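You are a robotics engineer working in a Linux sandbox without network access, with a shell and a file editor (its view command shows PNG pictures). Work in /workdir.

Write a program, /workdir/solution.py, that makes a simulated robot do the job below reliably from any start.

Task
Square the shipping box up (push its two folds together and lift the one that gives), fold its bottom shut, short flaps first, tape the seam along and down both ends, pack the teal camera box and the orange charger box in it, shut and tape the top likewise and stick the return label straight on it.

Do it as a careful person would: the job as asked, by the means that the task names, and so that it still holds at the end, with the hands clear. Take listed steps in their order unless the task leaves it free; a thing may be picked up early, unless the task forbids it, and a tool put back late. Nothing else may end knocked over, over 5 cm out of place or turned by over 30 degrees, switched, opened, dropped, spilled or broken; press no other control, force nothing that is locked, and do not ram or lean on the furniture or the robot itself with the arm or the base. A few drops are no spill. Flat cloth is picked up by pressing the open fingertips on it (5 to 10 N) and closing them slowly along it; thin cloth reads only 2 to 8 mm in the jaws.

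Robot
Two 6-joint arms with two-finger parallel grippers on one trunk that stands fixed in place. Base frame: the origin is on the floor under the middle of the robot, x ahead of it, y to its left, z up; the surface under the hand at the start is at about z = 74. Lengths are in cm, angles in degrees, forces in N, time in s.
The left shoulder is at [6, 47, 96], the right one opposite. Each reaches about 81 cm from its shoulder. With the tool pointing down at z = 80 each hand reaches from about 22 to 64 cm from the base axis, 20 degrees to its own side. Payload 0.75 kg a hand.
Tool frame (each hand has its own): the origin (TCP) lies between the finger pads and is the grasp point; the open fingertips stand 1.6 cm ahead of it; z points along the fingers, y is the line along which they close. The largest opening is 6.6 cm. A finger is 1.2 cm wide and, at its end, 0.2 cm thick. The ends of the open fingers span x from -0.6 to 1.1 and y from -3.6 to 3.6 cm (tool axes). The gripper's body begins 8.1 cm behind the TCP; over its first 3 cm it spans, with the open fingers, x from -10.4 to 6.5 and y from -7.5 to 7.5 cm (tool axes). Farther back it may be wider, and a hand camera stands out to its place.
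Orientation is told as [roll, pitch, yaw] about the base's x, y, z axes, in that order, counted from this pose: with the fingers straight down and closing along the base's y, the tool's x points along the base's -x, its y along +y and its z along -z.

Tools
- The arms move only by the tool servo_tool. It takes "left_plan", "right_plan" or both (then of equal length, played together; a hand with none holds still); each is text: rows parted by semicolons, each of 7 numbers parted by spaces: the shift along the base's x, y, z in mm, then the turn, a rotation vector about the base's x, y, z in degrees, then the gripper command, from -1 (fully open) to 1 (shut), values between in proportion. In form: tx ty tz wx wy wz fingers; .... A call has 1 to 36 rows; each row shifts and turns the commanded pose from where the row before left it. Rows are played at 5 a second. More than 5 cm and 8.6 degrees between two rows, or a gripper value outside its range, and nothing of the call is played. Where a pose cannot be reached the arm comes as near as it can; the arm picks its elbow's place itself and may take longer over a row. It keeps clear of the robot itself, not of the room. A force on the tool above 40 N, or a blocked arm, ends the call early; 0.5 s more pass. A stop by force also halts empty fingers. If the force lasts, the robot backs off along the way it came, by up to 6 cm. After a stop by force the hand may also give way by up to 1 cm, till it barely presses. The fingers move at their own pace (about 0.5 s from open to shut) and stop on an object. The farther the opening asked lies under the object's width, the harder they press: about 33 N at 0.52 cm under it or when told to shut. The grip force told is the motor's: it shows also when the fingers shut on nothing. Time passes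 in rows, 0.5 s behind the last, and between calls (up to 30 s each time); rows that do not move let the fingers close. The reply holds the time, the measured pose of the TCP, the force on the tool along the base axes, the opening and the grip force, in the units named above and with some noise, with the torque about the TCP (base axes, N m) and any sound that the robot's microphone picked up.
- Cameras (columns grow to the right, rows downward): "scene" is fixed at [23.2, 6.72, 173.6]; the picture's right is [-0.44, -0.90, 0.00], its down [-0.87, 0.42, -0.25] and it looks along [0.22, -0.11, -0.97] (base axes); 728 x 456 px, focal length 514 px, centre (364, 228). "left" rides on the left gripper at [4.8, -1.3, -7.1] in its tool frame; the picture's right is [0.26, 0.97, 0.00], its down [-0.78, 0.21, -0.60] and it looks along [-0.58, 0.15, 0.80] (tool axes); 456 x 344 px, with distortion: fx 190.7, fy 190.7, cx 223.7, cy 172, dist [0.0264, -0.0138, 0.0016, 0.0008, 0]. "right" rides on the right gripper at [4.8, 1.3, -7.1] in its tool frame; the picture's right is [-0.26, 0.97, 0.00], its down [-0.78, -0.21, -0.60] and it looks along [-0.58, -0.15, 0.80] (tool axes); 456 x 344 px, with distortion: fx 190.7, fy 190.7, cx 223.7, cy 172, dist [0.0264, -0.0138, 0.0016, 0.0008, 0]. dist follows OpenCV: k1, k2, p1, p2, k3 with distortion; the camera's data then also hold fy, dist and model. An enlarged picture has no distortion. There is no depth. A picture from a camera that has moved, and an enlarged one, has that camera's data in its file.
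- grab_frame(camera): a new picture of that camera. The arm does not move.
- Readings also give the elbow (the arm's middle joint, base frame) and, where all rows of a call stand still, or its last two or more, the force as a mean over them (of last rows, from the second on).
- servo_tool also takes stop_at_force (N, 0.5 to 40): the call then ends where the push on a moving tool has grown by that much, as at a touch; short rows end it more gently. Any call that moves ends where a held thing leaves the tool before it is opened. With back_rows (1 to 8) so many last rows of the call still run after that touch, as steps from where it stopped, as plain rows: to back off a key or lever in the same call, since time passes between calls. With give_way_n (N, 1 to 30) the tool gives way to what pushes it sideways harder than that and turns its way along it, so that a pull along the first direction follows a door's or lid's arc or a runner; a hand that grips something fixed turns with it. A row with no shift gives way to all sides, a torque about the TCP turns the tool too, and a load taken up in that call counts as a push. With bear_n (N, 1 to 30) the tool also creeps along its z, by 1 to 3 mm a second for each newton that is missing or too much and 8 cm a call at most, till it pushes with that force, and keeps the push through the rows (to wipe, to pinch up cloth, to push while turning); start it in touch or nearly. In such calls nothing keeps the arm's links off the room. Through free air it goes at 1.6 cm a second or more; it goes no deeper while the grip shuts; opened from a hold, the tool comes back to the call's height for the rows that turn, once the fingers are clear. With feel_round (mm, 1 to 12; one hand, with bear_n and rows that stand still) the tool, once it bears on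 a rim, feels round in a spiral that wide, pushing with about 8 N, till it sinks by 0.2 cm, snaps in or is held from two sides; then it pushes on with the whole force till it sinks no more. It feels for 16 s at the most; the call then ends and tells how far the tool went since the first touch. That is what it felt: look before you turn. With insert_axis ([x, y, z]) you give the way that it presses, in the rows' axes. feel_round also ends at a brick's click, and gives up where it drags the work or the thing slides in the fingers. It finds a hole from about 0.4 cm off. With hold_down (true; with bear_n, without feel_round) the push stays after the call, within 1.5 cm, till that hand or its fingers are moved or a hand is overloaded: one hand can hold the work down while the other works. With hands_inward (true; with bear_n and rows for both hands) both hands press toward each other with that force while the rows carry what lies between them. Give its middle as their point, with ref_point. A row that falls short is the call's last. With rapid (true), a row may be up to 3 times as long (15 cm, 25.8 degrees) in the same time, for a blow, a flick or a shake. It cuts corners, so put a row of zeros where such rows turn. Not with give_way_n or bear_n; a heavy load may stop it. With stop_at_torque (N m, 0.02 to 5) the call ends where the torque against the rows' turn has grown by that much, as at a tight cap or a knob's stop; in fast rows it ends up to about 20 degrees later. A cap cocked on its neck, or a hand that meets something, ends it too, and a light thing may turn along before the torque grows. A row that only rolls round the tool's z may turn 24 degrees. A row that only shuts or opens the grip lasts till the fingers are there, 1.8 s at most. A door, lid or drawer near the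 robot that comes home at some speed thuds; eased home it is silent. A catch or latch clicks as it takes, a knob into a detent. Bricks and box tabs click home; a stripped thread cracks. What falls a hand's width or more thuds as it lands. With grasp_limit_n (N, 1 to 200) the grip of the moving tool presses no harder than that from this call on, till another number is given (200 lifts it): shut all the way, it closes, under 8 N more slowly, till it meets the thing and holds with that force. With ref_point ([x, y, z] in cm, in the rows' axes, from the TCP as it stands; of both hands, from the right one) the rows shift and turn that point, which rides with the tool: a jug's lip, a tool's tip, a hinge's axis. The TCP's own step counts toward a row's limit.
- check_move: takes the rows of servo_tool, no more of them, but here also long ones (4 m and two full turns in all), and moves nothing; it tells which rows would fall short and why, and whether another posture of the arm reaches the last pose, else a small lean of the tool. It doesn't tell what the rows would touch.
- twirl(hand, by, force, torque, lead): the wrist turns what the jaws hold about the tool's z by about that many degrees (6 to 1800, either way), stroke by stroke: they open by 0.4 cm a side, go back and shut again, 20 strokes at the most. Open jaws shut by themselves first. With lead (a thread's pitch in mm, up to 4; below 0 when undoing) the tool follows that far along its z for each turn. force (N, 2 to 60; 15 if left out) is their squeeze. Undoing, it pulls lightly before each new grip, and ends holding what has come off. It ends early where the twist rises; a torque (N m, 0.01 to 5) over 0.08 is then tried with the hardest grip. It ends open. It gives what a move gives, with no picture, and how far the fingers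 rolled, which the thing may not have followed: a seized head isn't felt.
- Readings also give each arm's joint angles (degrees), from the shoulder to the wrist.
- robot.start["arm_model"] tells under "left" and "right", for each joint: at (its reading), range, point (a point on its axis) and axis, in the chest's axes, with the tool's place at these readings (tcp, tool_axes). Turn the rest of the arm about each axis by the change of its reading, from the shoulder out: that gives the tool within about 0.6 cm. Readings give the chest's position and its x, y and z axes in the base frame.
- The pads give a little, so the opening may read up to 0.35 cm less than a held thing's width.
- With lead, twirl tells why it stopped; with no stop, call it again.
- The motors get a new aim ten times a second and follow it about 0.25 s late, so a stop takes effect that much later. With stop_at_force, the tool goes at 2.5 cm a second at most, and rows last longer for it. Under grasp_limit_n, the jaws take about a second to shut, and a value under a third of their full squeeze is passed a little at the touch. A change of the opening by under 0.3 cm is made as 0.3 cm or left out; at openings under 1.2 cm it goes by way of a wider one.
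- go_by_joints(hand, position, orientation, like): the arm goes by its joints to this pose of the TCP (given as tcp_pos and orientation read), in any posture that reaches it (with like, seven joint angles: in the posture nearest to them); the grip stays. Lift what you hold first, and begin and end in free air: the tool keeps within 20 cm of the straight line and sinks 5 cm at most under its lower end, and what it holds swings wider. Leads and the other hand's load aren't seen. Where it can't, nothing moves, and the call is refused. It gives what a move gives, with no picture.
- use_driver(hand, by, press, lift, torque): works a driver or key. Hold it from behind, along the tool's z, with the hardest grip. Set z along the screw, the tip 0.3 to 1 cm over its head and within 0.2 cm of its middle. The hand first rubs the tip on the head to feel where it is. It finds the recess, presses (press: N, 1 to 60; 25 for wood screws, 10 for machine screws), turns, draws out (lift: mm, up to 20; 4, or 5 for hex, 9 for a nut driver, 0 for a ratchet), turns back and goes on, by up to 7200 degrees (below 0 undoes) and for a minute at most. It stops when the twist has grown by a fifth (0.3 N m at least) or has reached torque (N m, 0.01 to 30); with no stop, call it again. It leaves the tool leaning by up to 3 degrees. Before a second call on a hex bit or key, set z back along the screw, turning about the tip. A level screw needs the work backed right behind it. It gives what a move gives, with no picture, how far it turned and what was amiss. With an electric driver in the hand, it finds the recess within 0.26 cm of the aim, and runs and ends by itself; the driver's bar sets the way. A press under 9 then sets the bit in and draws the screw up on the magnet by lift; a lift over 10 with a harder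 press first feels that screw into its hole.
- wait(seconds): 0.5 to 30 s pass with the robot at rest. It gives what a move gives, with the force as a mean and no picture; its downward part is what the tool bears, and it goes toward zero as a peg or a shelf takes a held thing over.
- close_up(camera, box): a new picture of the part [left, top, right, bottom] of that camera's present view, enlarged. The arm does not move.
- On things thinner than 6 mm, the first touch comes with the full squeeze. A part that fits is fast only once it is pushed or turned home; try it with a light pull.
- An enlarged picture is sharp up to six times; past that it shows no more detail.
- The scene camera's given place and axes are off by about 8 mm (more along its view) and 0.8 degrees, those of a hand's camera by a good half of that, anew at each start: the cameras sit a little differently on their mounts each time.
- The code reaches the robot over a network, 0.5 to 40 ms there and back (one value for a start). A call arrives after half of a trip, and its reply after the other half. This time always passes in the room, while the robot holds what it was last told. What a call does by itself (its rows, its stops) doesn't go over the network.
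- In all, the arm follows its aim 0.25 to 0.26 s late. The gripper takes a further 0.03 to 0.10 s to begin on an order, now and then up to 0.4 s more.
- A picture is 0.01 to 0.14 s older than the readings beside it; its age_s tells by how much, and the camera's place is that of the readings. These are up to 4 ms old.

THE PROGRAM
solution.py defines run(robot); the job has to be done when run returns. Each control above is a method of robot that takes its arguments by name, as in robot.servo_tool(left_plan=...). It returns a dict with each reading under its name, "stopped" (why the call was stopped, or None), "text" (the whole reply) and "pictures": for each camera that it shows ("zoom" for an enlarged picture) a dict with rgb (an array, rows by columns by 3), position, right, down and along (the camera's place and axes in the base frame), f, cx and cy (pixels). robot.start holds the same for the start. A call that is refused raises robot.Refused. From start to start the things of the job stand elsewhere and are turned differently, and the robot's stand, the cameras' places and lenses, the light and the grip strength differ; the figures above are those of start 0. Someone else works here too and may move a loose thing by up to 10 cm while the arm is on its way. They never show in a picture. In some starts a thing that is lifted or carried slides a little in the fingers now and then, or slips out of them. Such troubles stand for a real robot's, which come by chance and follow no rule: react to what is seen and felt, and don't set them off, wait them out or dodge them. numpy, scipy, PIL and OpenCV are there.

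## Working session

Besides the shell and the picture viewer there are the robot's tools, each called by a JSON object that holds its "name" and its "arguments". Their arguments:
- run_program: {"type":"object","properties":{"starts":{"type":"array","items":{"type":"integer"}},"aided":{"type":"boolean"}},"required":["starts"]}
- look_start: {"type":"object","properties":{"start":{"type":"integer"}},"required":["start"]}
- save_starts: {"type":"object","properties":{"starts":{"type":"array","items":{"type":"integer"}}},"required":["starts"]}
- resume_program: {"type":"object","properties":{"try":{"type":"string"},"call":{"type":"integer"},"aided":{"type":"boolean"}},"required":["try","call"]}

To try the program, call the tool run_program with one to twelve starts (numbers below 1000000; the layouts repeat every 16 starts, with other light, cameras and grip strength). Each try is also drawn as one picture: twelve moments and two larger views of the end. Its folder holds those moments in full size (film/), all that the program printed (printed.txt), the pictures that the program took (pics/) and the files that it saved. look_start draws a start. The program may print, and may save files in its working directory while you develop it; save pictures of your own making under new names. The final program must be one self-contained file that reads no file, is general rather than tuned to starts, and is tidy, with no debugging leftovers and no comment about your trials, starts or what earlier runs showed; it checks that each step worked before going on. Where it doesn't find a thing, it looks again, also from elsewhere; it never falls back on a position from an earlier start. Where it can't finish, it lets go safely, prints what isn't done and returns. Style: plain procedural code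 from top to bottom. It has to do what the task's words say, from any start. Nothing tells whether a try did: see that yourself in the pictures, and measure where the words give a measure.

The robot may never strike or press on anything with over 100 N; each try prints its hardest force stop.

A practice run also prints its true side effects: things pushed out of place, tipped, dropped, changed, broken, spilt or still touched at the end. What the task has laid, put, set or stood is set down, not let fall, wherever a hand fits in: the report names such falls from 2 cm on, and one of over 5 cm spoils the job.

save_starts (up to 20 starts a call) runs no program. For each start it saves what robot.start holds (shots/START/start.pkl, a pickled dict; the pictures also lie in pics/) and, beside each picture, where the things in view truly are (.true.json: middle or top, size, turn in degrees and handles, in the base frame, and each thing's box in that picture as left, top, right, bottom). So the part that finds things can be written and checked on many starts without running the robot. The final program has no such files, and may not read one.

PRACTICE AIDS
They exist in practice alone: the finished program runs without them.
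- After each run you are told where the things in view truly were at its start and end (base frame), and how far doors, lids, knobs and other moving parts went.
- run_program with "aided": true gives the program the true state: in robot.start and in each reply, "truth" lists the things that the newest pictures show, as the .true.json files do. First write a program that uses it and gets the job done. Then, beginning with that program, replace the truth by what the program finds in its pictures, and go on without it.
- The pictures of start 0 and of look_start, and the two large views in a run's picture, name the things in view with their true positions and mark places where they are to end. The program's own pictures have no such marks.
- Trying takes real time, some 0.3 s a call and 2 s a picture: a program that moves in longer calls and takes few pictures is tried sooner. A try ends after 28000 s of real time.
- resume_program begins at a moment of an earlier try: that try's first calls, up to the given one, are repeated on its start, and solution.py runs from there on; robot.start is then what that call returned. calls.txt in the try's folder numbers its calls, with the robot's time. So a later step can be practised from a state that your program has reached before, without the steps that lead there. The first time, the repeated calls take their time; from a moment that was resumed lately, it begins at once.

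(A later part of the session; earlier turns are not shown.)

```bash
cd /workdir && cat dev/steps.py
```

```text
GRASP = turn(Y, 103)                        # the tool's axes in those of the tape gun
HOLD = np.array([.8, -1.7, -6.5])           # the TCP in the gun's axes
NOSE = GRASP.T @ ([0, -5, 14] - HOLD)            # the gun's roller in the tool's axes


def lean(toward, degrees):
    """The way the fingers point when they lean by so much from straight down toward this level direction."""
    return toward * sin(degrees) - Z * cos(degrees)


def either_roll(hand, tips, z, **side):
    """Of the two ways to roll the tool about z, the one that suits these fingertip places better."""
    axes = tool(z, **side)
    return max((axes, axes @ np.diag([-1, -1, 1])),
               key=lambda a: min(posture(hand, [(at_tip(t, a), a) for t in tips])[1], 15) - 20 * a[2, 0])


def drag_flat(c, u, v, to, to_u):
    spin = turn(Z, wrap(bearing(to_u) - bearing(u)))
    spots = {'right': -20 * u, 'left': -u}
    ways = {}
    for hand, spot in spots.items():
        axes = either_roll(hand, [c + spot, to + spin @ spot], lean(-u, 40) if hand == 'left' else lean(u, 15), y=v)
        ways[hand] = [(at_tip(c + spot + 1.2 * Z, axes), axes), (at_tip(to + spin @ spot + 1.2 * Z, spin @ axes), spin @ axes)]
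    ready(**{hand: [(way[0][0] + 12 * Z, way[0][1]), *way] for hand, way in ways.items()})
    move(**{hand: [(way[0][0] + 4 * Z, None, OPEN), (way[0][0] + 1.2 * Z,)] for hand, way in ways.items()}, step=2)
    heights = {hand: touch(hand)[2] for hand in HANDS}
    move(**{hand: [(None, None, None, -8 * Z), (np.append(way[1][0][:2], heights[hand]), way[1][1])] for hand, way in ways.items()},
         step=1.2, twist=3)
    go('right', push=FREE)
    move(right=[(S['goal']['right'][0] + 10 * Z,)], left=[(None, None, None, -20 * Z)])


def bend_back_flap(c, u, v, tilt=50):
    edge, hinge = c - 16 * u - 13.1 * v, c - 16 * u - 5.1 * v + .9 * Z
    axes = tool(lean(v, tilt), x=-u)
    lower = axes[:, 1] * np.sign(-axes[2, 1])
    at = lambda point: at_tip(point, axes) - 3.3 * lower
    way = [(at(edge - 8 * u + 15 * Z), axes), (at(edge), axes), (at(edge + 12 * v + 6 * Z), axes)]
    ready(right=way)
    move(right=[(at(edge - 1.2 * v + 6 * Z), None, OPEN), (at(edge - 1.2 * v + 1.2 * Z),)], step=2)
    down = touch('right')
    off = Z * (down - at(edge))[2]
    move(right=[(down + .7 * Z,), (down + .2 * Z,), (down + .2 * Z + 2.3 * v,)], step=.4)
    move(right=[(down + .9 * Z + 2.3 * v,), (down + Z + 3.7 * v,)], step=.3)
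    arc = lambda a: at(hinge + 6 * (Z * sin(a) - v * cos(a))) + off
    move(right=[(arc(a),) for a in range(10, 161, 10)], step=1.1)
    call('wait', seconds=3)
    move(right=[(arc(a),) for a in (140, 120, 100, 80)] + [(arc(60) - 3 * v,)], step=2)


def crack_walls(c, u, v):
    axes = tool(lean(unit(v + .3 * u), 42), x=-u)
    pin = c - 8.3 * u - 8.3 * v
    move(right=[(None, None, SHUT), (at_tip(pin - 3 * v + 5 * Z, axes), axes), (at_tip(pin + 1.6 * Z, axes),)], step=2)
    touch('right')
    go('right', push=-20 * Z)
    go('left', push=FREE)
    shift('left', 10 * Z + 6 * u)
    hold = c - 7 * u - 5.4 * v + 6.8 * Z
    pinch = either_roll('left', [hold], lean(-u, 45), y=v)
    move(left=[(hold - 7 * pinch[:, 2], pinch, gap(5)), (hold,)], step=2); show()
    set_grip('left', SHUT, 4); show('left')
    lifted = lambda a: (hold + 16 * (u * (1 - cos(a)) + Z * sin(a)),)
    move(left=[lifted(a) for a in (5, 10, 20, 30, 45)], step=1.2)
    snap(); tr()
    go('right', push=FREE)
    move(right=[(S['goal']['right'][0] + Z,), (S['goal']['right'][0] - 4 * v + 5 * Z,)], step=2)
    move(left=[lifted(a) for a in (30, 20, 12)], step=1.5)
    set_grip('left', OPEN)
    move(left=[(S['goal']['left'][0] - 9 * S['goal']['left'][1][:, 2],)], right=[(S['goal']['right'][0] + 12 * Z - 8 * u,)])


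def push_folds(c, u, v, slide):
    fold, knee = c + 11.2 * u, c - 11 * u + .35 * Z
    stop = either_roll('left', [fold, fold - slide * u], lean(-u, 38), x=v)
    slid = lambda a: -u * slide * (1 - cos(min(a, 90)))

    def nest(a, side):
        tilt = 27 if a <= 90 else math.degrees(math.asin(.42 * sin(a)))
        axes = tool(lean(u, tilt), x=side * v)
        along = u * cos(a) - Z * sin(a)
        corner = knee + slid(a) - 16 * along - .45 * (u * sin(a) + Z * cos(a))
        tip = corner + 2.5 * (axes[:, 2] if a < 90 - tilt else along)
        tip[2] = max(tip[2], TABLE + .3)
        return at_tip(tip, axes) + 3.3 * (u * cos(tilt) + Z * sin(tilt)), axes
    side = max((1, -1), key=lambda side: posture('right', [nest(a, side) for a in range(5, 170, 20)])[1])
    start, axes = nest(6, side)
    start = start - 3 * u
    ready(right=[(start + 12 * Z, axes)] + [nest(a, side) for a in range(5, 170, 20)],
          left=[(at_tip(fold + 4 * u + 16 * Z, stop), stop), (at_tip(fold, stop), stop)])
    move(left=[(at_tip(fold + 1.5 * u + 8 * Z, stop), stop, SHUT), (at_tip(fold + 1.5 * u + 1.2 * Z, stop),)],
         right=[(start + 5 * Z, None, OPEN), (start + .5 * Z,)], step=2)
    down = touch('left') + TIP * stop[:, 2] + .2 * Z - 2.2 * u
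    stopping = lambda a: (at_tip(down + slid(a), turn(v, -max(a - 60, 0) / 4) @ stop), turn(v, -max(a - 60, 0) / 4) @ stop)
    shove = lambda a: min(a / 9, 7) * u
    for part in ((6, 12, 20, 30, 40, 50, 60), (70, 80, 90, 98, 106)):
        move(right=[(*nest(a, side), None, shove(a)) for a in part], left=[(*stopping(a), None, -shove(a)) for a in part], step=1.2); show(); snap(); tr()
    move(right=[(None, None, None, 3 * u - 8 * Z)], left=[(None, None, None, FREE)]); show()
    move(left=[(S['goal']['left'][0] + 8 * u + 5 * Z,), (S['goal']['left'][0] + 18 * u + 14 * Z,)]); snap(); tr(); mark('upright')
    move(right=[(*nest(a, side), None, 2 * u - 4 * Z) for a in (115, 127)], step=1.2); show('right'); snap(); tr()
    call('wait', seconds=25); snap(); tr()
    move(right=[(*nest(a, side), None, FREE) for a in range(120, 60, -10)], step=1.5); snap(); tr()
    shift('right', 8 * Z - 4 * u)


def roll_box(middle, u, angle, to, first, tilts, lift):
    """Hold the box between both hands by its end walls, roll it about u and set it down with its middle at to."""
    v = np.cross(u, Z)

    def holding(hand, part, out=0., up=0.):
        roll = first + angle * part
        tilt = tilts[0] + (tilts[1] - tilts[0]) * part
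        above = Z * cos(roll) + v * sin(roll)
        axes = tool(-SIDE[hand] * u * cos(tilt) - above * sin(tilt), x=-above)
        return at_tip(middle + (to - middle) * part + SIDE[hand] * u * (11.4 + out) + up * Z, axes), axes
    parts = np.linspace(0, 1, 7)
    ups = [lift * min(1, 2.5 * sin(180 * part) + .4) for part in parts]
    for hand in HANDS:
        swing(hand, *holding(hand, 0, 6, 8), [holding(hand, part, 0, up) for part, up in zip(parts, ups)])
    move(**{hand: [(*holding(hand, 0, 4), OPEN), holding(hand, 0, 1)] for hand in HANDS}, step=2)
    move(**{hand: [(*holding(hand, 0), None, -10 * SIDE[hand] * u)] for hand in HANDS}, step=.4); show(); snap(); tr()
    move(**{hand: [holding(hand, part, 0, up) for part, up in zip(parts, ups)] for hand in HANDS}, step=1.5, twist=5); show(); snap(); tr()
    move(**{hand: [holding(hand, 1)] for hand in HANDS}, step=.6); show(); snap(); tr()
    move(**{hand: [(None, None, None, FREE), holding(hand, 1, 1.5), holding(hand, 1, 7, 6)] for hand in HANDS}, step=1.5)


def stand_up(c, u, v, to, to_u):
    """Pinch the right short flap of the lying box and roll the box onto its far end."""
    spin = wrap(bearing(to_u) - bearing(u))
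    axes = tool(lean(v, 68), x=-Z)
    hold, heel = c - 10.8 * u - 10.2 * v + 11 * Z, c + 13.1 * v

    def rolled(a, up=0.):
        m = turn(Z, spin * a / 90) @ turn(u, a)
        return heel + (to - 8 * np.cross(to_u, Z) - heel) * a / 90 + up * Z + m @ (hold - heel), m @ axes
    way = [rolled(a, 1.) for a in range(0, 91, 10)]
    ready(right=[(hold - 7 * axes[:, 2] + 6 * Z - 12 * u, axes), (hold - 6 * axes[:, 2], axes), *way])
    move(right=[(hold - 6 * axes[:, 2], None, OPEN), (hold,)], step=2)
    set_grip('right', SHUT, 4); show('right')
    move(right=way, step=1.5, twist=4)
    move(right=[rolled(90, -.2)], step=.4); show('right'); snap(); tr()
    set_grip('right', gap(4))
    go('right', S['goal']['right'][0] + 6 * Z, tool(lean(to_u, 10), x=-X))


def fold_short_flaps(c, u, rim, aside, deepest=140):
    """Push both short flaps in at once, so far down into the box that they spring back to about level."""
    v = np.cross(u, Z)

    def pushing(hand, a, off=0.):
        out = SIDE[hand] * u
        radius, outer = np.interp(a, (0, 40, 90), (7, 6, 5.5)), out * cos(a) + Z * sin(a)
        tip = c + 11.2 * out + aside * v + (rim - .3) * Z + radius * (Z * cos(a) - out * sin(a)) + (.6 + off) * outer
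        axes = tool(lean(-out, np.interp(a, (0, 90, 150), (30, 22, 0) if hand == 'left' else (8, 12, 0))), x=-out)
        if hand == 'right':
            axes = turn(u, -np.interp(a, (0, 80, 120), (28, 12, 0))) @ axes
        axes = leaning(hand, tip, axes)
        return at_tip(tip, axes), axes, None, -outer * (0 if off else np.interp(a, (0, 12, 40, 90), (2, 6, 5, 3)))
    angles = [*range(0, deepest, 12), deepest]
    ready(**{hand: [(pushing(hand, 0, 4)[0] + 3 * Z, pushing(hand, 0, 7)[1])] + [pushing(hand, a) for a in angles] for hand in HANDS})
    move(**{hand: [(*pushing(hand, 0, 4)[:2], SHUT), pushing(hand, 0, 1)] for hand in HANDS}, step=1.5)
    for part in (angles[:4], angles[4:8], angles[8:]):
        move(**{hand: [pushing(hand, a) for a in part] for hand in HANDS}, step=.7); show(); snap(); tr()
    call('wait', seconds=25)
    move(**{hand: [pushing(hand, a, .1) for a in (140, 120, 100, 90)] + [pushing(hand, 90, 6), pushing(hand, 80, 10)] for hand in HANDS}, step=1.5)


def fold_long_flaps(c, u, rim, angles, to, to_u):
    """Fold the long flaps one after the other while the other hand holds the box; the left hand ends holding both down."""
    rolls = pinch_long_flaps(c, u, rim, angles, (-5, 38), to, to_u)
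    c, u, v = to, to_u, np.cross(to_u, Z)

    def pushing(hand, a, off=0.):
        out = SIDE[hand] * v
        axes = tool(lean(unit(-out - .1 * u), np.interp(a, (-45, 40), (75, 55))), x=-Z)
        radius, outer = np.interp(a, (-40, 0, 40, 90), (6.2, 6.8, 6.4, 5.7)), out * cos(a) + Z * sin(a)
        along = np.interp(a, (30, 80), (2, 5.5 if hand == 'left' else 0))
        tip = c + along * u + 8.2 * out + rim * Z + radius * (Z * cos(a) - out * sin(a)) + (.4 + off) * outer
        return at_tip(tip, axes), axes, None, -outer * (0 if off else np.interp(a, (-40, 0, 80, 90), (1, 2, 4, 10)))
    for hand, first, most in (('right', angles[1], 38), ('left', angles[0], -5)):
        rest = .55 * most + .45 * first
        at = lambda a, back=0.: pinching(hand, c, u, rim, rolls[hand], a, back)
        move(**{hand: [at(a) for a in np.linspace(first, most, 7)]}, step=.6, twist=4); show(); snap(); tr()
        move(**{hand: [at(rest), *[(None, None, gap(4.5))] * 3, at(rest, 7)]}, step=1.5, twist=5); tr()
        way = [pushing(hand, a) for a in (*np.arange(rest, 85, 10), 90)]
        ready(**{hand: [(pushing(hand, rest, 5)[0] + 5 * Z + 3 * SIDE[hand] * v, way[0][1]), *way]})
        move(**{hand: [(*pushing(hand, rest, 4)[:2], SHUT), pushing(hand, rest, 1)]}, step=1.5); snap(); tr()
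        for part in (way[:4], way[4:]):
            move(**{hand: part}, step=.5); show(); snap(); tr()
        mark(hand)
    left, right = (pushing(hand, 90)[0] for hand in HANDS)
    move(left=[(None, None, None, FREE), (left + .8 * Z,), (left + .8 * Z - 4.2 * v,), (left - 4.2 * v,), (None, None, None, -10 * Z)], step=.7); show(); snap(); tr()
    move(right=[(None, None, None, FREE), (right + 2 * Z,), (right + 10 * Z - 8 * v,)], step=2)


def carry(c, u, rim, to, to_u):
    """Pinch the right short flap of the empty, open box and stand the box elsewhere."""
    v, spin = np.cross(u, Z), wrap(bearing(to_u) - bearing(u))
    hold = -11.2 * u - 2 * v + (rim + 4.5) * Z

    def carried(axes, part, up=0.):
        m = turn(Z, spin * part)
        return c + (to - c) * part + m @ hold + up * Z, m @ axes
    axes = max((tool(lean(v, 22), y=side * u) for side in (1, -1)),
               key=lambda axes: posture('right', [carried(axes, part) for part in (0, .3, .6, 1)])[1])
    way = [carried(axes, part, 1.2) for part in np.linspace(0, 1, 7)]
    ready(right=[(c + hold - 8 * axes[:, 2], axes), *way])
    move(right=[(None, None, OPEN), carried(axes, 0)], step=2)
    set_grip('right', SHUT, 4); show('right')
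    move(right=way, step=1.2, twist=4)
    move(right=[carried(axes, 1, -.2)], step=.4); snap(); tr()
    set_grip('right', gap(4))
    shift('right', -8 * S['goal']['right'][1][:, 2])


def spread_long_flaps(c, u, rim):
    """Bend both long flaps outward, so that a hand fits in between them."""
    rolls = pinch_long_flaps(c, u, rim, (0, 0), (-60, -60))
    at = lambda hand, a, back=0.: pinching(hand, c, u, rim, rolls[hand], a, back)
    move(**{hand: [at(hand, a) for a in (-15, -30, -45, -60, -45, -33)] for hand in HANDS}, step=.6, twist=4); show(); snap(); tr()
    move(**{hand: [(None, None, gap(4.5))] * 3 + [at(hand, -33, 7)] for hand in HANDS}, step=2)


def pinching(hand, c, u, rim, roll, a, back=0.):
    """The pose in which a hand has its long flap, standing at angle a, between the fingers."""
    m, axes = turn(u, -SIDE[hand] * a), tool(lean(-u, 12 if hand == 'left' else 28), x=roll * u)
    return c + 2 * u + SIDE[hand] * 8.2 * np.cross(u, Z) + rim * Z + m @ (5.5 * Z - back * axes[:, 2]), m @ axes


def pinch_long_flaps(c, u, rim, angles, then, to, to_u):
    """Pinch both long flaps, which stand at these angles, and slide the box to its place; gives the rolls of the hands."""
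    rolls, ways, spin = {}, {}, wrap(bearing(to_u) - bearing(u))
    for hand, first, later in zip(HANDS, angles, then):
        choices = {roll: [pinching(hand, c, u, rim, roll, first, 7)]
                   + [pinching(hand, c + (to - c) * part, turn(Z, spin * part) @ u, rim + up, roll, first)
                      for part, up in ((0, 0), (0, .5), (.5, .5), (1, .5), (1, 0))]
                   + [pinching(hand, to, to_u, rim, roll, a) for a in np.linspace(first, later, 5)] for roll in (1, -1)}
        rolls[hand] = max(choices, key=lambda roll: posture(hand, choices[roll])[1]); print(hand, [round(posture(hand, way)[1]) for way in choices.values()])
        ways[hand] = choices[rolls[hand]]
    ready(**ways)
    move(**{hand: [(None, None, OPEN), way[1]] for hand, way in ways.items()}, step=2)
    move(**{hand: [(None, None, SHUT)] * 4 for hand in HANDS}); show(); snap(); tr()
    move(**{hand: way[2:6] for hand, way in ways.items()}, step=.7, twist=3); show(); snap(); tr()
    return rolls


def gun_axes(m, psi):
    """The gun's axes when it is drawn along m with its nose sloping down and back by psi."""
    return tool(-m * cos(psi) - Z * sin(psi), y=-m * sin(psi) + Z * cos(psi))


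def take_gun(g, a, m):
    """Grip the lying gun by its handle and raise it over its nose till it hangs."""
    lying, hold = tool(a, y=np.cross(Z, a)), HOLD
    nose = np.array([[x, -5 + 1.3 * sin(k), 14 + 1.3 * cos(k)] for x in (2.9, -2.5) for k in range(0, 360, 30)])
    foot = g + lying @ [0, -5, 14]

    def raised(part):
        _, axes = between((g, lying), (g, gun_axes(m, 75)), part)
        pos = foot - 12 * part * X + max(-42 - foot[1], 0) * part ** 2 * Y + axes @ (hold - [0, -5, 14])
        pos[2] = TABLE - ((nose - hold) @ axes[2]).min() + .2 * part
        return pos, axes @ GRASP
    way = [raised(k / 10) for k in range(11)]
    start, axes = way[0]
    ready(right=[(start + 12 * Z, axes), *way])
    move(right=[(start - 5 * axes[:, 2], None, OPEN), (start,)], step=1.5)
    set_grip('right', SHUT, 5); S['gun_side'] = 1; gun_in_hand()
    for part in (way[:3], way[3:6], way[6:]):
        move(right=part, step=1.2, twist=4); gun_in_hand()
    S['load']['right'] = (5.5, GRASP.T @ -hold, NOSE)
    shift('right', 12 * Z, step=1.5); gun_in_hand()
    return way


def at_roller(P, G):
    rol, Gt = D['inhand']; R = G @ Gt.T
    return P - R @ rol, R


def heard(reply, sound):
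    return sound in str(reply.get('heard'))


def tape_seam(c, m, rim):
    """Draw the gun up the far wall, along the seam and down the near wall, and cut the tape there."""
    v, aim, steer = np.cross(m, Z), 0., 0.

    def at(s, z, psi, push=FREE):
        axes = gun_axes(m, psi) @ GRASP
        return c + s * m + steer * v + (rim + z) * Z - axes @ NOSE, axes, None, push

    def roller():
        pos, axes = pose('right')
        return np.array([m, v, Z]) @ (pos + axes @ NOSE - c - rim * Z)

    def draw(*way, step=.4):
        nonlocal steer
        reply = move(right=[at(*place) for place in way], step=step, twist=3)
        steer = np.clip(steer + .7 * (aim - roller()[1]), aim - 2, aim + 2); peek(c, m, 'read %s' % f1(roller()))
        return str(reply.get('heard'))
    pos, axes = at(-14.8, -5.6, 80)[:2]
    move(right=[(pos - 14 * v, axes), (pos,)], step=1.5, twist=4); mark('beside')
    for aim, push in ((0, 7.5), (0, 9.5), (1.3, 8.5), (-1.3, 8.5), (0, 11.5)):
        steer = aim
        draw((-13.2, -5.6, 80), (-12.65, -5.6, 80, 4 * m))
        if 'rip' in draw((-12.65, -5.6, 80, push * m), (-12.65, -4.2, 80, (push + 1) * m)):
            break
    for z in (-2, .2):
        draw((-12.65, z, 80, (push + 1) * m))
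    draw((-12.65, .2, 80, 3 * m))
    edge = roller()[0] + 1.3
    for inward in (1, 2, 3):
        draw((edge - 1.3, 2.6, 80, m), (edge + inward, 2.6, 80), (edge + inward, 1.3, 80), (edge + inward, 1.3, 80, -5 * Z))
        if roller()[2] > .3:
            break
    draw((edge + 2, 1.3, 80, -9 * Z), (edge + 5, 1.3, 78, -9 * Z))
    held = S['goal']['left'][0]
    move(left=[(None, None, None, FREE), (held + 1.5 * Z,), (held + 1.5 * Z + 6.5 * v,), (held + 6.5 * v,), (None, None, None, -8 * Z)], step=.7); mark('aside')
    for s, psi in ((-2, 70), (2, 60), (6, 50), (9, 42)):
        draw((s, 1.3, psi, -8 * Z), step=.5)
    level = roller()[2]; mark('top')
    for s in np.arange(9.6, 15.7, .6):
        draw((s, 1.3, 42, -7 * Z))
        if roller()[2] < level - .8:
            break
    draw((14, -.9, 42), (12.65, -.9, 42, -7.5 * m))
    for z in (-3.2, -5.6):
        draw((12.65, z, 42, -7.5 * m))
    mark('down')
    for psi in range(47, 73, 5):
        if 'snap' in draw((12.65, -5.6, psi, -7.5 * m)):
            break
    move(right=[at(14.5, -5.6, 58), at(14.5, 5, 62)], step=1.)


def return_gun(way):
    """Lay the gun down the way that it was raised."""
    pos, axes = way[-1]
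    move(right=[(S['goal']['right'][0] - 16 * Y,), (pos + 8 * Z, axes), (pos + 1.5 * Z,)], step=2, twist=5)
    S['load']['right'] = EMPTY
    move(right=way[::-1], step=1.2, twist=4); gun_in_hand()
    set_grip('right', OPEN)
    shift('right', 12 * Z)
```

```bash
cd /workdir && cat dev/stub.py dev/dbg.py dev/e35.py build.py dry.py l m crop
```

```text
TABLE = 74.
def see_lying():
    snap(); tr(); t = truth()['shipping box']; u = -heading(t['yaw'])
    return np.array([*t['centre'][:2], TABLE]), u, np.cross(u, Z)
def see_wall():
    return ang('left wall')
def see_standing():
    snap(); tr(); T = truth(); t = T['shipping box']; u = -heading(t['yaw'])
    u = u*np.sign(u@heading(150)); v = np.cross(u, Z); front = np.array(t['centre'])
    side = np.sign((np.array(T.get('shipping box inside', D['all']['shipping box inside'])['top'])-front)@v)
    mid = front+8.15*side*v
    if 'shipping box back wall' in T: mid = (front+T['shipping box back wall']['centre'])/2
    return np.array([*mid[:2], TABLE]), u, v


def see_gun():
    t = D.get('all', {}).get('red tape gun') or {'centre': [49.7, -45.2, 76.9], 'yaw': 17}
    return np.array(t['centre']), heading(t['yaw'])
def gun_in_hand(look=True):
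    if look: snap()
    if 'red tape gun' not in truth(): snap('right')
    if 'red tape gun' not in truth(): snap('left')
    if 'red tape gun' not in truth(): print('gun unseen'); return D.setdefault('inhand', (turn(Y, -60)@[0, -3.3, 20.5], turn(Y, -60)))
    t = truth()['red tape gun']; p, R = pose('right'); c = np.array(t['centre']); d = R.T@(c-np.array(t['handles'][0]))
    s = S['gun_side']; a = unit([d[0], 0, d[2]]); G = tool(a, y=s*Y); pry = math.degrees(math.asin(s*d[1]/np.linalg.norm(d)))-10.25
    G = turn(G[:, 0], -pry)@G; rol = R.T@(c-p)+G@[0, -5, 14]
    print(f"[{D['n']}] gun phi={math.degrees(math.atan2(s*d[0], d[2])):.0f} pry={pry:.0f} h={f1(R.T@(np.array(t['handles'][0])-p))} roller={f1(p+R@rol)} w={S['now']['right_width']} F={f1(force('right'), 0)}")
    D['inhand'] = rol, G
    return rol, G
# ---- development helpers
import json, pickle, os, builtins, time
np.set_printoptions(precision=2, suppress=True, linewidth=200)
D = {'n': 0, 'verbose': True}
def print(*a, **k):
    with open('log.txt', 'a') as f: builtins.print(*a, file=f, **k)
_call = call
def call(name, **kw):
    r = _call(name, **kw); D['n'] += 1; D['last'] = r
    if 'truth' in r: D['truth'] = {t['name']: t for t in r['truth']}; D.setdefault('all', {}).update(D['truth'])
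    if 'left_tcp_pos' in r:
        with open('data.jsonl', 'a') as f:
            f.write(json.dumps({'n': D['n'], 'name': name, 'kw': {k: v for k, v in kw.items() if 'plan' not in k}, 'aim': {h: [S['aim'][h][0].tolist(), S['aim'][h][1].tolist()] for h in HANDS},
                                'goal': {h: [np.array(S['goal'][h][0]).tolist(), S['goal'][h][1].tolist()] for h in HANDS}, 'r': {k: v for k, v in r.items() if k not in ('pictures',)}})+'\n')
        for l in r['text'].split('\n'):
            if not l.startswith(('left_', 'right_', 'left joints', 'right joints', 'chest', 'clock', 'stops so')): print(f"[{D['n']}] >>", l[:170])
    for c, pic in r.get('pictures', {}).items():
        nm = f"p{D['n']:03d}_{'z' if c == 'zoom' else ''}{kw.get('camera', c)[0]}"
        cv2.imwrite(nm+'.png', pic['rgb'][..., ::-1])
        json.dump({**{k: (v.tolist() if hasattr(v, 'tolist') else v) for k, v in pic.items() if k != 'rgb'}, 'truth': r.get('truth'), 'now': {k: v for k, v in S['now'].items() if k.startswith(('left_', 'right_'))}}, open(nm+'.json', 'w'))
    return r
def f1(v, n=1): return ' '.join(f'{x:.{n}f}' for x in v)
def show(hands=HANDS, tag=''):
    r = S['now']
    for h in ([hands] if isinstance(hands, str) else hands):
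        p, R = pose(h); c, Rc = S['goal'][h]
        print(f"[{D['n']}]{tag} {h[0].upper()} p={f1(p)} e={f1(p-c)} eR={f1(turn_between(Rc, R), 0)} F={f1(r[h+'_contact_force'], 0)} w={r[h+'_width']}")
def truth(): return D.get('truth', {})
def tr(tag=''):
    T = truth(); s = ''
    if 'shipping box' in T:
        t = T['shipping box']; s += f"c={f1(t['centre'])} yaw={t['yaw']:.0f} tilt={t['tilt']}"
    ab = {'left': 'L', 'right': 'R', 'front': 'F', 'back': 'K', 'wall': 'w', 'top': 't', 'bottom': 'b', 'flap': ''}
    s += ' '+' '.join(sorted((''.join(ab[w] for w in n.split()[2:])[::-1]+f"={t['now']:.0f}") for n, t in T.items() if 'now' in t and abs(t['now']) >= .5))
    print(f"[{D['n']}] T{tag}", s)
def mark(tag='end'):
    pickle.dump(({k: v for k, v in S.items() if k != 'robot'}, {k: v for k, v in D.items() if k != 'last'}), open(f'state_{tag}.pkl', 'wb'))
    print('MARK', tag, D['n'], 't=', S['now']['clock'])
def init(robot):
    if RESUME:
        s, d = pickle.load(open(RESUME, 'rb')); S.update(s); D.update(d); S['robot'] = robot; S.setdefault('load', dict.fromkeys(HANDS, EMPTY))
        if 'truth' in robot.start: D['truth'] = {t['name']: t for t in robot.start['truth']}
    else:
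        begin(robot); D['truth'] = {t['name']: t for t in robot.start.get('truth', [])}
    if START in OFFSETS and not D.get('calibrated'):
        for h, o in zip(HANDS, OFFSETS[START]):
            S['joints'][h] = S['joints'][h]+o-S['offset'][h]; S['offset'][h] = np.array(o); S['goal'][h] = chain(h, S['joints'][h])[2:]
OFFSETS = {3: ([.4, .1, -.3, -1.5, -.3, .9], [2.17, -.24, .14, -6.47, .35, .9]), 2: ([.7, -.3, .8, -.3, -2.7, 4.8], [.7, 1, -.8, -2.1, -.7, -.3]), 10: ([-.7, -.8, .3, 3.8, -.8, -.7], [.1, .5, -.5, -2.2, 1.6, .3])}
def sync():
    park(*HANDS)
def snap(cam='scene'): return call('grab_frame', camera=cam)['pictures'][cam]
def dproject(pic, P):
    d = np.array(P, float)-pic['position']
    return np.stack([d@pic['right']/(d@pic['along'])*pic['f']+pic['cx'], d@pic['down']/(d@pic['along'])*pic['f']+pic['cy']], -1)
def campic(cam):
    if cam == 'scene': return S['scene']
    p, R = pose(cam); s = 1 if cam == 'right' else -1
    return {'position': p+R@[4.8, 1.3*s, -7.1], 'right': R@[-.26*s, .97, 0], 'down': R@[-.78, -.21*s, -.6], 'along': R@[-.58, -.15*s, .8], 'f': 190.7, 'cx': 223.7, 'cy': 172}
def zoom(cam, P, rad):
    pic = campic(cam); u, v = dproject(pic, P); s = rad*pic['f']/((np.array(P)-pic['position'])@pic['along'])
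    W, H = (728, 456) if cam == 'scene' else (456, 344)
    b = [max(0, u-s*W/H), max(0, v-s), min(W, u+s*W/H), min(H, v+s)]
    try: return call('close_up', camera=cam, box=[int(x) for x in b])['pictures']['zoom']
    except S['robot'].Refused as e: D['n'] += 1; print('zoom refused', e)
import re
_m = re.search(r'start(\d+)', os.getcwd()); START = int(_m.group(1)) if _m else 0; VAR = START//16
def boxframe():
    t = truth()['shipping box inside']; u = -heading(t['yaw']); v = np.cross(u, Z)
    return np.array([*t['top'][:2], 74.])+4.5*v, u, v
def _dump(tag):
    pickle.dump(({k: v for k, v in S.items() if k not in ('robot', 'scene', 'now')} | {'now': {k: v for k, v in S['now'].items() if k not in ('pictures', 'truth')}, 'scene': {k: v for k, v in S['scene'].items() if k != 'rgb'}},
                 {k: v for k, v in D.items() if k != 'last'}), open(f'state_{tag}.pkl', 'wb'))
def _after(f):
    def g(*a, **k):
        r = f(*a, **k); _dump(D['n'])
        if ('out of reach' in r['text'] or 'passed its limit' in r['text']) and D.get('strict', True): show(); raise Abort()
        return r
    return g
move = _after(move)
_touch = touch
def touch(h, *a, **k):
    n = D['n']; q = _touch(h, *a, **k); print('  touch', h, D['n']-n, None if q is None else f1(q, 2), f1(force(h), 0)); return q
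def best(hand, tips, z, pref=0, **k):
    R = tool(z, **k); tips = np.reshape(tips, (-1, 3))
    return max((R, R@np.diag([-1, -1, 1])), key=lambda R: min(posture(hand, [(at_tip(t, R), R) for t in tips])[1], 15)-R[2, 0]*20)
def press(h, d, force, step=.3, n=14):
    for k in range(n):
        r = shift(h, d*step)
        if -np.array(r[h+'_contact_force'])@d > force or r['stopped']: break
    show(h, ' press')
def ang(n): return truth().get('shipping box '+n, {}).get('now')
def check(h, poses):
    p, R = S['aim'][h]; rows = []
    for q, Rq in poses:
        rows.append(' '.join('%.2f' % x for x in (*(10*(q-p)), *turn_between(R, Rq), S['grip'][h]))); p, R = q, Rq
    r = _call('check_move', **{h+'_plan': ';'.join(rows)}); D['n'] += 1
    return r['text']

class Abort(Exception): pass
def run(robot):
    try: exp(robot)
    except Abort: print('ABORT')
    except Exception:
        import traceback; print('\n'.join(l.strip()[:150] for l in traceback.format_exc().split('\n')[-9:] if l.strip() and '^' not in l and '~' not in l))
def gun(tag=''):
    t = truth().get('red tape gun')
    if not t: print('no gun'); return
    p, R = pose('right'); c = np.array(t['centre']); h = np.array(t['handles'][0])
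    print(f"[{D['n']}] GUN{tag} c={f1(c)} yaw={t['yaw']} tilt={t['tilt']} in tool: h={f1(R.T@(h-p))} c-h={f1(R.T@(c-h))} w={S['now']['right_width']} g={S['now']['right_grasp_force']}")
def look_pose(h, eye, target, rolls=range(0, 360, 20)):
    s = 1 if h == 'right' else -1
    C = tool([-.58, -.15*s, .8], x=[-.26*s, .97, 0]); best = None
    for r in rolls:
        d = unit(np.array(target)-eye); R = turn(d, r)@tool(d, y=Z)@C.T
        p = eye-R@[4.8, 1.3*s, -7.1]; q, sl = posture(h, [(p, R)])
        low = min((p+R@k)[2] for k in ([-10.4, 0, -8], [6.5, 0, -8], [0, 7.5, -8], [0, -7.5, -8], [0, 3.6, 1.6], [0, -3.6, 1.6]))
        sc = min(sl, 15)+min(low-78, 0)*5-abs(wrap(r))*.03
        if best is None or sc > best[0]: best = (sc, p, R)
    return best[1:]
def peek(c,m,tag=''):
    T=S['now']['right_wrist_torque']; F=force('right')
    snap(); t=truth().get('red tape gun'); p,R=pose('right')
    if not t: print('gun unseen'); return
    cc=np.array(t['centre']); d=R.T@(cc-np.array(t['handles'][0])); a=unit([d[0],0,d[2]]); G=tool(a,y=Y); pry=math.degrees(math.asin(d[1]/np.linalg.norm(d)))-10.25
    G=R@turn(G[:,0],-pry)@G; P=cc+G@[0,-5,14]-c; v=np.cross(m,Z); b=truth().get('shipping box',{})
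    print(f"[{D['n']}] {tag} s,v,z=", f1([P@m,P@v,P[2]]), 'Tz=%.2f'%(T@R[:,2]), 'psi=%.0f pry=%.0f'%(math.degrees(math.atan2(-G[2,2],-G[:,2]@m)),pry), 'F=',f1([F@m,F@v,F[2]],0), 'box', f1(b.get('centre',[])), b.get('yaw'), ang('front bottom flap'), ang('back bottom flap'))
#LIBS core stub steps
def exp(robot):
    init(robot)
    c, m, v = see_standing(); S['box'] = c, m
    S['way'] = take_gun(*see_gun(), m); mark('gun')
    tape_seam(c, m, 18.3); mark('taped')
    return_gun(S['way'])
    move(left=[(None,None,None,FREE),(S['goal']['left'][0]+4*Z+4*v,)]); park(*HANDS); print(see_standing()); mark('done')
    for e,eye in ((-1,c-22*m-8*v+22*Z),(1,c+24*m-8*v+20*Z)):
        w=[look_pose('right',eye,c+e*11.3*m+14*Z)]; ready(right=w); set_grip('right',OPEN); zoom('right',c+e*11.3*m+14*Z,7)
#!/usr/bin/env python3
"""build.py exp.py [try tag]  -> solution.py = libs + dbg + exp ; prints try and call for resume_program"""
import sys,re,pickle,glob,os
exp=open(sys.argv[1]).read(); res='None'
if len(sys.argv)>2:
    d=sorted(glob.glob(f'runs/{sys.argv[2]}*'))[0]; f=os.path.abspath(f"{d}/state_{sys.argv[3] if len(sys.argv)>3 else 'end'}.pkl")
    print('RESUME',d.split('/')[1],'call',pickle.load(open(f,'rb'))[1]['n']); res=repr(f)
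libs=re.search(r'#LIBS (.*)',exp); libs=libs.group(1).split() if libs else ['core']
open('solution.py','w').write("\n\n".join(open(f'dev/{l}.py').read() for l in libs+['dbg'])+'\nRESUME='+res+'\n'+exp)
compile(open('solution.py').read(),'solution.py','exec')
#!/usr/bin/env python3
"""dry.py START : kinematic dry run of solution.py (no physics)"""
import sys,os,pickle,json,copy,runpy,shutil,numpy as np
from scipy.spatial.transform import Rotation as Rot
st=int(sys.argv[1]); d=f'/tmp/dry_start{st}'; shutil.rmtree(d,ignore_errors=True); os.makedirs(d)
start=pickle.load(open(f'/workdir/shots/{st%16}/start.pkl','rb'))
T=json.load(open(f'/workdir/shots/{st%16}/pics/000_scene.true.json')); start['truth']=T if isinstance(T,list) else T['things']
os.chdir(d); ns={}; exec(compile(open('/workdir/solution.py').read(),'solution.py','exec'),ns)
S=ns['S']; H=('left','right')
G=np.array([[x,y,z] for x in(-10.4,0,6.5) for y in(-2,2) for z in(-8.1,-11.1)]+[[x,y,z] for x in(-2,2) for y in(-7.5,-4,4,7.5) for z in(-8.1,-11.1)]+[[0,0,-15],[0,0,-20],[0,0,-4],[0,0,0]])
class R:
    class Refused(Exception): pass
    def __init__(s): s.start=start; s.q=None; s.n=0; s.t=0; s.w={h:6.6 for h in H}; s.said=set()
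    def setup(s):
        if s.q is None:
            s.q={h:np.delete(np.array(S['now'][h+'_joint angles'],float),2) for h in H}; s.p={h:copy.deepcopy(S['aim'][h]) for h in H}; s.n=ns['D']['n']
        s.n+=1
    def warn(s,k,m):
        if (s.n,k) not in s.said: s.said.add((s.n,k)); ns['print'](f'  !![{s.n}]',k,m)
    def pts(s,h):
        P,_,t,m=ns['chain'](h,s.q[h]); return t+G@m.T, np.linspace(P[2],P[3],7)
    def chk(s,h):
        g,f=s.pts(h); g2,f2=s.pts('left' if h=='right' else 'right')
        if g[:-2,2].min()<74.8: s.warn(h+' table',round(g[:-2,2].min(),1))
        a=np.vstack([g,f])
        _,_,t,m=ns['chain'](h,s.q[h]); low=min((t+m@[0,k*s.w[h]/2,1.6])[2] for k in(1,-1))
        if low<73.6: s.warn(h+' tips',round(low,1))
        if ((a[:,0]<17)&(a[:,2]<85)).any(): s.warn(h+' body','')
        dd=np.linalg.norm(a[:,None]-np.vstack([g2,f2])[None],axis=-1).min()
        if dd<4: s.warn(h+' other arm',round(dd,1))
    def reply(s,text=''):
        r={'clock':s.t,'stopped':None,'text':text,'truth':start['truth']}
        for h in H:
            _,_,p,m=ns['chain'](h,s.q[h]); F=np.zeros(3)
            r.update({h+'_tcp_pos':p.tolist(),h+'_orientation':Rot.from_matrix(m@ns['DOWN']).as_euler('xyz',degrees=True).tolist(),h+'_contact_force':F.tolist(),h+'_mean force':F.tolist(),h+'_wrist_torque':[0,0,0],h+'_width':s.w[h],h+'_grasp_force':0,h+'_joint angles':np.insert(s.q[h],2,0).tolist()})
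        return r
    def servo_tool(s,**k):
        s.setup(); rows={h:np.array([[float(x) for x in r.split()] for r in k[h+'_plan'].split(';')]) for h in H if h+'_plan' in k}
        for i in range(len(list(rows.values())[0])):
            s.t+=.2
            for h,r in rows.items():
                p,m=s.p[h]; s.p[h]=(p+r[i,:3]/10,Rot.from_rotvec(r[i,3:6],degrees=True).as_matrix()@m); s.w[h]=3.3*(1-r[i,6])
                q=ns['solve'](h,*s.p[h],s.q[h])
                if ns['slack'](q)<0: s.warn(h+' LIMIT',(i,None if q is None else q.round()))
                if q is not None:
                    if np.abs(q-s.q[h]).max()>35: s.warn(h+' fast',(i,q.round()))
                    s.q[h]=q
                s.chk(h)
        s.t+=.5; return s.reply()
    def go_by_joints(s,hand,position,orientation,like):
        s.setup(); m=Rot.from_euler('xyz',orientation,degrees=True).as_matrix()@ns['DOWN']; s.p[hand]=(np.array(position),m)
        q0=s.q[hand]; q=ns['solve'](hand,np.array(position),m,np.delete(np.array(like),2))
        if ns['slack'](q)<0: s.warn(hand+' LIMIT',q)
        for a in np.linspace(0,1,12): s.q[hand]=q0+(q-q0)*a; s.chk(hand)
        s.t+=2; return s.reply()
    def wait(s,seconds): s.setup(); s.t+=seconds; return s.reply()
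    def grab_frame(s,camera): s.setup(); return {'text':'','stopped':None,'pictures':{camera:start['pictures'][camera]}}
    def close_up(s,camera,box): s.setup(); return {'text':'','stopped':None,'pictures':{'zoom':start['pictures'][camera]}}
    def check_move(s,**k): s.setup(); return {'text':''}
ns['_touch']=lambda h,way=-ns['Z'],reach=4,step=.25: (ns['shift'](h,way*1.2),S['goal'][h][0])[1]
if ns['RESUME']: start['truth']=list(pickle.load(open(ns['RESUME'],'rb'))[1]['truth'].values())
if 'see_lying' in ns:
    ns['see_lying']=lambda:(np.array([43,-2,74.]),-ns['heading'](-84),np.cross(-ns['heading'](-84),ns['Z'])); ns['see_standing']=lambda:(np.array([42.5,-10,74.]),ns['heading'](168),ns['heading'](78))
r=R(); _i=ns['init']
def init2(rb): _i(rb); r.setup(); r.n-=1
ns['init']=init2; ns['run'](r)
L=open('log.txt').read().split('\n'); print('\n'.join(l[:200] for l in L if len(sys.argv)>2 or not l.startswith(('[','  touch')))); print('dry t=',round(r.t))
#!/bin/bash
for d in /workdir/runs/$1*; do echo "== $(basename $d)"; cut -c1-${2:-200} $d/log.txt | tail -n +${3:-1}; tail -12 $d/printed.txt; done
#!/bin/bash
# m RUN cols scale [pattern]  -> pics/m.png
rm -f /workdir/pics/m.png; d=$(ls -d /workdir/runs/$1* | head -1); python3 /workdir/mont.py /workdir/pics/m.png $2 $3 $(ls $d/${4:-p[0-9]*}.png)
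#!/usr/bin/env python3
"""crop RUN l,t,r,b scale cols names..."""
import sys,glob,cv2,numpy as np
d=sorted(glob.glob(f'/workdir/runs/{sys.argv[1]}*'))[0]; l,t,r,b=map(int,sys.argv[2].split(',')); s=float(sys.argv[3]); c=int(sys.argv[4]); ims=[]
for n in sys.argv[5:]:
    for f in sorted(glob.glob(f'{d}/p{n}*.png')):
        im=cv2.resize(cv2.imread(f)[t:b,l:r],None,fx=s,fy=s,interpolation=cv2.INTER_CUBIC); cv2.putText(im,f.split('/')[-1][:-4],(2,12),0,.45,(0,255,255),1); ims.append(im)
while len(ims)%c: ims.append(0*ims[0])
cv2.imwrite('/workdir/pics/m.png',np.vstack([np.hstack(ims[i:i+c]) for i in range(0,len(ims),c)]))
```

```bash
cd /workdir && ./l 072 170 | head -90; grep -n "gun\|s,v,z" runs/067_start3/log.txt | cut -c1-150 | head -50
```

```text
== 072_start3
[180] T c=41.7 -18.5 87.1 yaw=-11 tilt=90 bF=91 bK=88 bL=95 bR=98 wK=88 wL=92
[188] gun phi=-103 pry=-0 h=2.5 0.2 -0.0 roller=64.5 -45.9 76.9 w=2.17 F=-0 1 6
[190] gun phi=-104 pry=-0 h=2.5 0.4 0.1 roller=62.3 -46.0 77.0 w=2.17 F=1 -0 -10
[192] gun phi=-102 pry=-1 h=2.5 0.5 0.1 roller=58.3 -44.9 76.2 w=2.17 F=-10 2 -0
[194] gun phi=-101 pry=-0 h=2.6 0.4 0.1 roller=52.7 -41.3 75.4 w=2.17 F=0 -0 3
[196] gun phi=-101 pry=0 h=2.6 0.3 0.2 roller=53.2 -41.3 87.3 w=2.17 F=2 -2 -11
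MARK gun 196 t= 349.7
MARK beside 197 t= 354.5
[199] read -12.0 -0.2 -5.7 s,v,z= -12.4 1.0 12.2 Tz=-0.35 psi=82 pry=-0 F= -17 8 -9 box 41.7 -18.5 87.1 -11.0 90.6 87.7
[201] read -11.2 -0.1 -4.4 s,v,z= -12.6 1.3 13.4 Tz=-0.75 psi=81 pry=2 F= -8 1 -12 box 41.7 -18.5 87.1 -11.0 90.6 87.7
[203] read -11.9 -0.2 -5.1 s,v,z= -12.5 1.3 12.8 Tz=-0.31 psi=81 pry=0 F= -14 5 -7 box 41.7 -18.5 87.1 -11.0 90.6 87.7
[205] read -10.3 0.1 -4.5 s,v,z= -12.5 1.6 13.2 Tz=-0.84 psi=81 pry=5 F= -8 2 -13 box 41.7 -18.5 87.1 -11.0 90.6 87.7
[207] read -11.8 1.3 -4.7 s,v,z= -12.6 2.7 13.0 Tz=-0.28 psi=81 pry=1 F= -12 7 -4 box 41.7 -18.5 87.1 -11.0 90.6 87.7
[209] read -10.7 1.2 -4.5 s,v,z= -12.5 2.6 13.1 Tz=-0.76 psi=81 pry=3 F= -8 1 -13 box 41.7 -18.5 87.1 -11.0 90.6 87.7
[211] read -11.9 -1.6 -5.8 s,v,z= -12.7 0.5 11.7 Tz=-0.37 psi=81 pry=1 F= -18 8 -10 box 41.7 -18.5 87.1 -11.0 90.6 87.7
[213] read -10.6 -1.3 -4.4 s,v,z= -12.5 0.8 13.0 Tz=-0.80 psi=81 pry=4 F= -9 2 -13 box 41.6 -18.5 87.1 -11.0 90.6 87.7
[215] read -11.8 -0.2 -5.1 s,v,z= -12.6 1.8 12.3 Tz=-0.28 psi=81 pry=0 F= -14 6 -6 box 41.7 -18.5 87.1 -11.0 90.6 87.7
[217] read -9.3 0.2 -4.6 s,v,z= -12.6 2.4 12.6 Tz=-0.82 psi=80 pry=7 F= -8 1 -12 box 41.6 -18.5 87.1 -11.0 90.6 87.7
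[219] read -9.2 0.1 -2.2 s,v,z= -12.6 2.2 14.9 Tz=-0.83 psi=80 pry=8 F= -6 1 -12 box 41.6 -18.5 87.1 -11.0 90.6 87.7
[221] read -9.2 0.3 0.0 s,v,z= -12.6 2.4 17.2 Tz=-0.78 psi=80 pry=8 F= -8 3 -11 box 41.6 -18.5 87.1 -11.0 90.6 87.7
[223] read -11.7 -0.4 0.2 s,v,z= -12.6 2.2 17.4 Tz=-0.07 psi=81 pry=1 F= -14 7 -9 box 41.6 -18.5 87.1 -11.0 90.6 87.7
[225] read -9.5 -0.3 2.5 s,v,z= -10.2 2.3 19.8 Tz=0.06 psi=79 pry=0 F= -4 1 8 box 41.7 -18.3 87.1 -11.0 90.6 90.5
[227] read -6.7 -0.4 2.4 s,v,z= -7.6 2.3 19.8 Tz=-0.32 psi=75 pry=1 F= -8 5 8 box 41.7 -18.3 87.1 -11.0 90.6 90.5
MARK aside 228 t= 390.8
[230] read -3.1 -0.0 2.3 s,v,z= -4.5 2.3 19.7 Tz=-0.51 psi=66 pry=1 F= -9 5 4 box 41.7 -18.1 87.1 -11.0 53.5 90.5
[232] read 1.3 -0.1 2.0 s,v,z= -0.4 1.7 19.7 Tz=-0.65 psi=57 pry=2 F= -9 5 1 box 41.8 -17.9 87.1 -11.0 52.8 90.5
[234] read 5.5 -0.0 1.8 s,v,z= 3.8 1.5 19.7 Tz=-0.64 psi=48 pry=2 F= -6 7 2 box 41.8 -17.9 87.1 -11.0 51.7 90.5
[236] read 8.8 -0.0 1.6 s,v,z= 6.9 1.5 19.7 Tz=-0.65 psi=40 pry=2 F= -4 5 -1 box 41.8 -17.8 87.1 -11.0 51.2 90.5
MARK top 236 t= 404.4
[238] read 9.4 0.0 1.6 s,v,z= 7.7 1.6 19.6 Tz=-0.60 psi=41 pry=1 F= -7 9 -1 box 41.8 -17.8 87.1 -11.0 51.2 90.5
[240] read 9.9 0.1 1.6 s,v,z= 8.1 1.7 19.6 Tz=-0.61 psi=40 pry=2 F= -6 7 -2 box 41.8 -17.8 87.1 -11.0 51.2 90.5
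[242] read 10.6 0.1 1.6 s,v,z= 8.8 1.6 19.6 Tz=-0.58 psi=40 pry=2 F= -6 8 -2 box 41.8 -17.8 87.1 -11.0 51.2 90.5
[244] read 11.2 0.1 1.6 s,v,z= 9.5 1.8 19.6 Tz=-0.63 psi=41 pry=1 F= -6 8 -2 box 41.8 -17.8 87.1 -11.0 51.2 90.5
[246] read 11.8 -0.1 1.6 s,v,z= 10.0 1.8 19.6 Tz=-0.60 psi=40 pry=2 F= -6 8 -2 box 41.8 -17.8 87.1 -11.0 50.9 90.5
[248] read 12.4 -0.0 1.6 s,v,z= 10.6 1.6 19.6 Tz=-0.59 psi=40 pry=2 F= -5 8 -2 box 41.8 -17.8 87.1 -11.0 50.7 90.5
[250] read 12.9 0.0 1.6 s,v,z= 11.0 1.7 19.7 Tz=-0.63 psi=40 pry=2 F= -5 8 -2 box 41.8 -17.8 87.1 -11.0 50.7 90.5
[252] read 15.1 -0.4 0.0 s,v,z= 14.0 1.5 17.3 Tz=0.24 psi=47 pry=-1 F= -4 5 -6 box 41.8 -17.8 87.1 -11.0 50.7 90.5
[254] read 11.7 0.4 0.4 s,v,z= 12.8 2.3 15.9 Tz=0.91 psi=49 pry=-8 F= 6 -7 -2 box 41.8 -17.8 87.1 -11.0 50.7 90.5
[255] >> heard: rip, snap
[256] read 11.5 0.1 -1.7 s,v,z= 12.7 2.0 13.8 Tz=0.80 psi=48 pry=-9 F= 4 1 3 box 41.8 -17.8 87.1 -11.0 50.7 90.5
[258] read 11.4 0.3 -3.7 s,v,z= 12.6 2.0 11.7 Tz=0.73 psi=47 pry=-9 F= 3 1 3 box 41.8 -17.8 87.1 -11.0 49.7 90.4
MARK down 258 t= 419.0
[260] read 11.6 0.3 -3.8 s,v,z= 13.0 1.6 11.6 Tz=0.65 psi=52 pry=-9 F= 6 1 -12 box 41.9 -17.9 87.1 -11.0 48.4 90.4
[262] read 11.7 0.3 -3.7 s,v,z= 13.3 1.6 11.9 Tz=0.70 psi=56 pry=-9 F= 8 3 -9 box 42.0 -17.9 87.1 -11.0 46.9 90.4
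[264] read 11.9 0.2 -3.7 s,v,z= 13.8 1.3 12.1 Tz=0.82 psi=61 pry=-9 F= 8 2 -7 box 42.1 -18.0 87.1 -11.0 45.9 90.4
[266] read 12.0 0.3 -3.5 s,v,z= 14.3 1.4 12.5 Tz=0.75 psi=67 pry=-9 F= 8 1 -7 box 42.1 -18.0 87.1 -11.0 45.4 90.4
[268] read 12.1 0.2 -3.4 s,v,z= 14.7 1.4 13.0 Tz=0.74 psi=72 pry=-10 F= 10 -2 -3 box 42.1 -18.0 87.1 -11.0 45.0 90.4
[270] read 12.1 0.2 -3.2 s,v,z= 14.9 1.4 13.4 Tz=0.79 psi=77 pry=-10 F= 13 -5 5 box 42.2 -17.9 87.1 -11.0 44.7 90.5
MARK taped 271 t= 433.1
[275] gun phi=-103 pry=-0 h=1.8 0.2 -0.2 roller=65.5 -45.4 76.9 w=2.18 F=2 0 9
[280] T c=42.0 -18.1 87.1 yaw=-11 tilt=90 bF=43 bK=29 bL=95 bR=92 wL=91
(array([ 43.56, -10.1 ,  74.  ]), array([-0.98,  0.19, -0.  ]), array([ 0.19,  0.98, -0.  ]))
MARK done 280 t= 456.2
[292] >> stopped in row 3 (right hand): the force on the tool passed its limit at 40 N (the readings are from after the stop); the commanded pose is now the measured one
[292] L p=40.3 23.7 125.3 e=-0.2 -0.0 0.7 eR=-1 0 -0 F=2 2 3 w=0.0
[292] R p=27.1 -10.4 94.6 e=0.0 0.0 0.0 eR=0 0 0 F=-0 1 4 w=6.59
ABORT
39:[187] gun phi=-103 pry=-1 h=2.4 0.4 0.8 roller=64.5 -46.0 76.9 w=2.18 F=4 -1 6
40:[191] gun phi=-103 pry=-0 h=2.3 -0.3 2.2 roller=52.3 -40.9 87.2 w=2.17 F=2 -1 -12
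41:MARK gun 191 t= 348.1
42:[193]  s,v,z= -14.1 1.5 13.9 Tz=0.05 psi=80 pry=-0 F= 13 -7 -3 box 41.7 -18.5 87.1 -11.0 90.6 87.7
44:[204] 14 s,v,z= -12.5 1.6 12.3 Tz=-0.98 psi=77 pry=12 F= -17 5 -8 box 41.6 -18.5 87.1 -11.0 90.6 87.7
45:[206]  s,v,z= -12.5 2.2 17.2 Tz=-0.91 psi=76 pry=13 F= -9 2 -12 box 41.6 -18.5 87.1 -11.0 90.6 87.7
46:[208]  s,v,z= -12.6 1.6 17.5 Tz=-0.13 psi=79 pry=3 F= -6 2 -10 box 41.6 -18.5 87.1 -11.0 90.6 87.7
48:[210]  s,v,z= -10.8 1.4 19.9 Tz=-0.14 psi=77 pry=1 F= -15 6 -5 box 41.6 -18.5 87.1 -11.0 90.6 87.8
50:[212]  s,v,z= -6.9 1.2 19.7 Tz=-0.46 psi=74 pry=1 F= -9 3 7 box 41.7 -18.4 87.1 -11.0 90.6 90.5
53:[215]  s,v,z= -1.8 1.0 19.6 Tz=-0.68 psi=61 pry=3 F= -8 5 5 box 41.7 -18.1 87.1 -11.0 90.5 90.5
55:[217]  s,v,z= 6.2 0.8 19.6 Tz=-0.65 psi=41 pry=6 F= -6 6 -1 box 41.8 -17.9 87.1 -11.0 90.5 90.5
69:[228] dropped s,v,z= 15.9 0.2 15.7 Tz=0.23 psi=53 pry=-3 F= -4 3 -4 box 41.8 -17.8 87.1 -11.0 90.4 90.5
72:[230]  s,v,z= 12.7 0.9 17.7 Tz=0.48 psi=41 pry=-3 F= 3 -6 -1 box 41.8 -17.8 87.1 -11.0 90.4 90.5
73:[232]  s,v,z= 12.7 1.1 15.6 Tz=0.49 psi=41 pry=-3 F= -0 1 2 box 41.8 -17.8 87.1 -11.0 90.4 90.5
74:[234]  s,v,z= 12.7 1.1 13.4 Tz=0.52 psi=41 pry=-3 F= 0 2 3 box 41.8 -17.8 87.1 -11.0 90.4 90.5
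76:[236]  s,v,z= 12.8 1.0 12.9 Tz=0.57 psi=46 pry=-4 F= 2 1 -15 box 41.8 -17.8 87.1 -11.0 90.3 90.5
78:[238]  s,v,z= 12.7 1.0 13.1 Tz=0.52 psi=50 pry=-3 F= 2 3 -14 box 41.8 -17.7 87.1 -11.0 90.3 90.5
79:[240]  s,v,z= 17.4 1.2 22.3 Tz=0.24 psi=65 pry=-3 F= -1 4 -12 box 41.8 -17.7 87.1 -11.0 90.3 90.5
```

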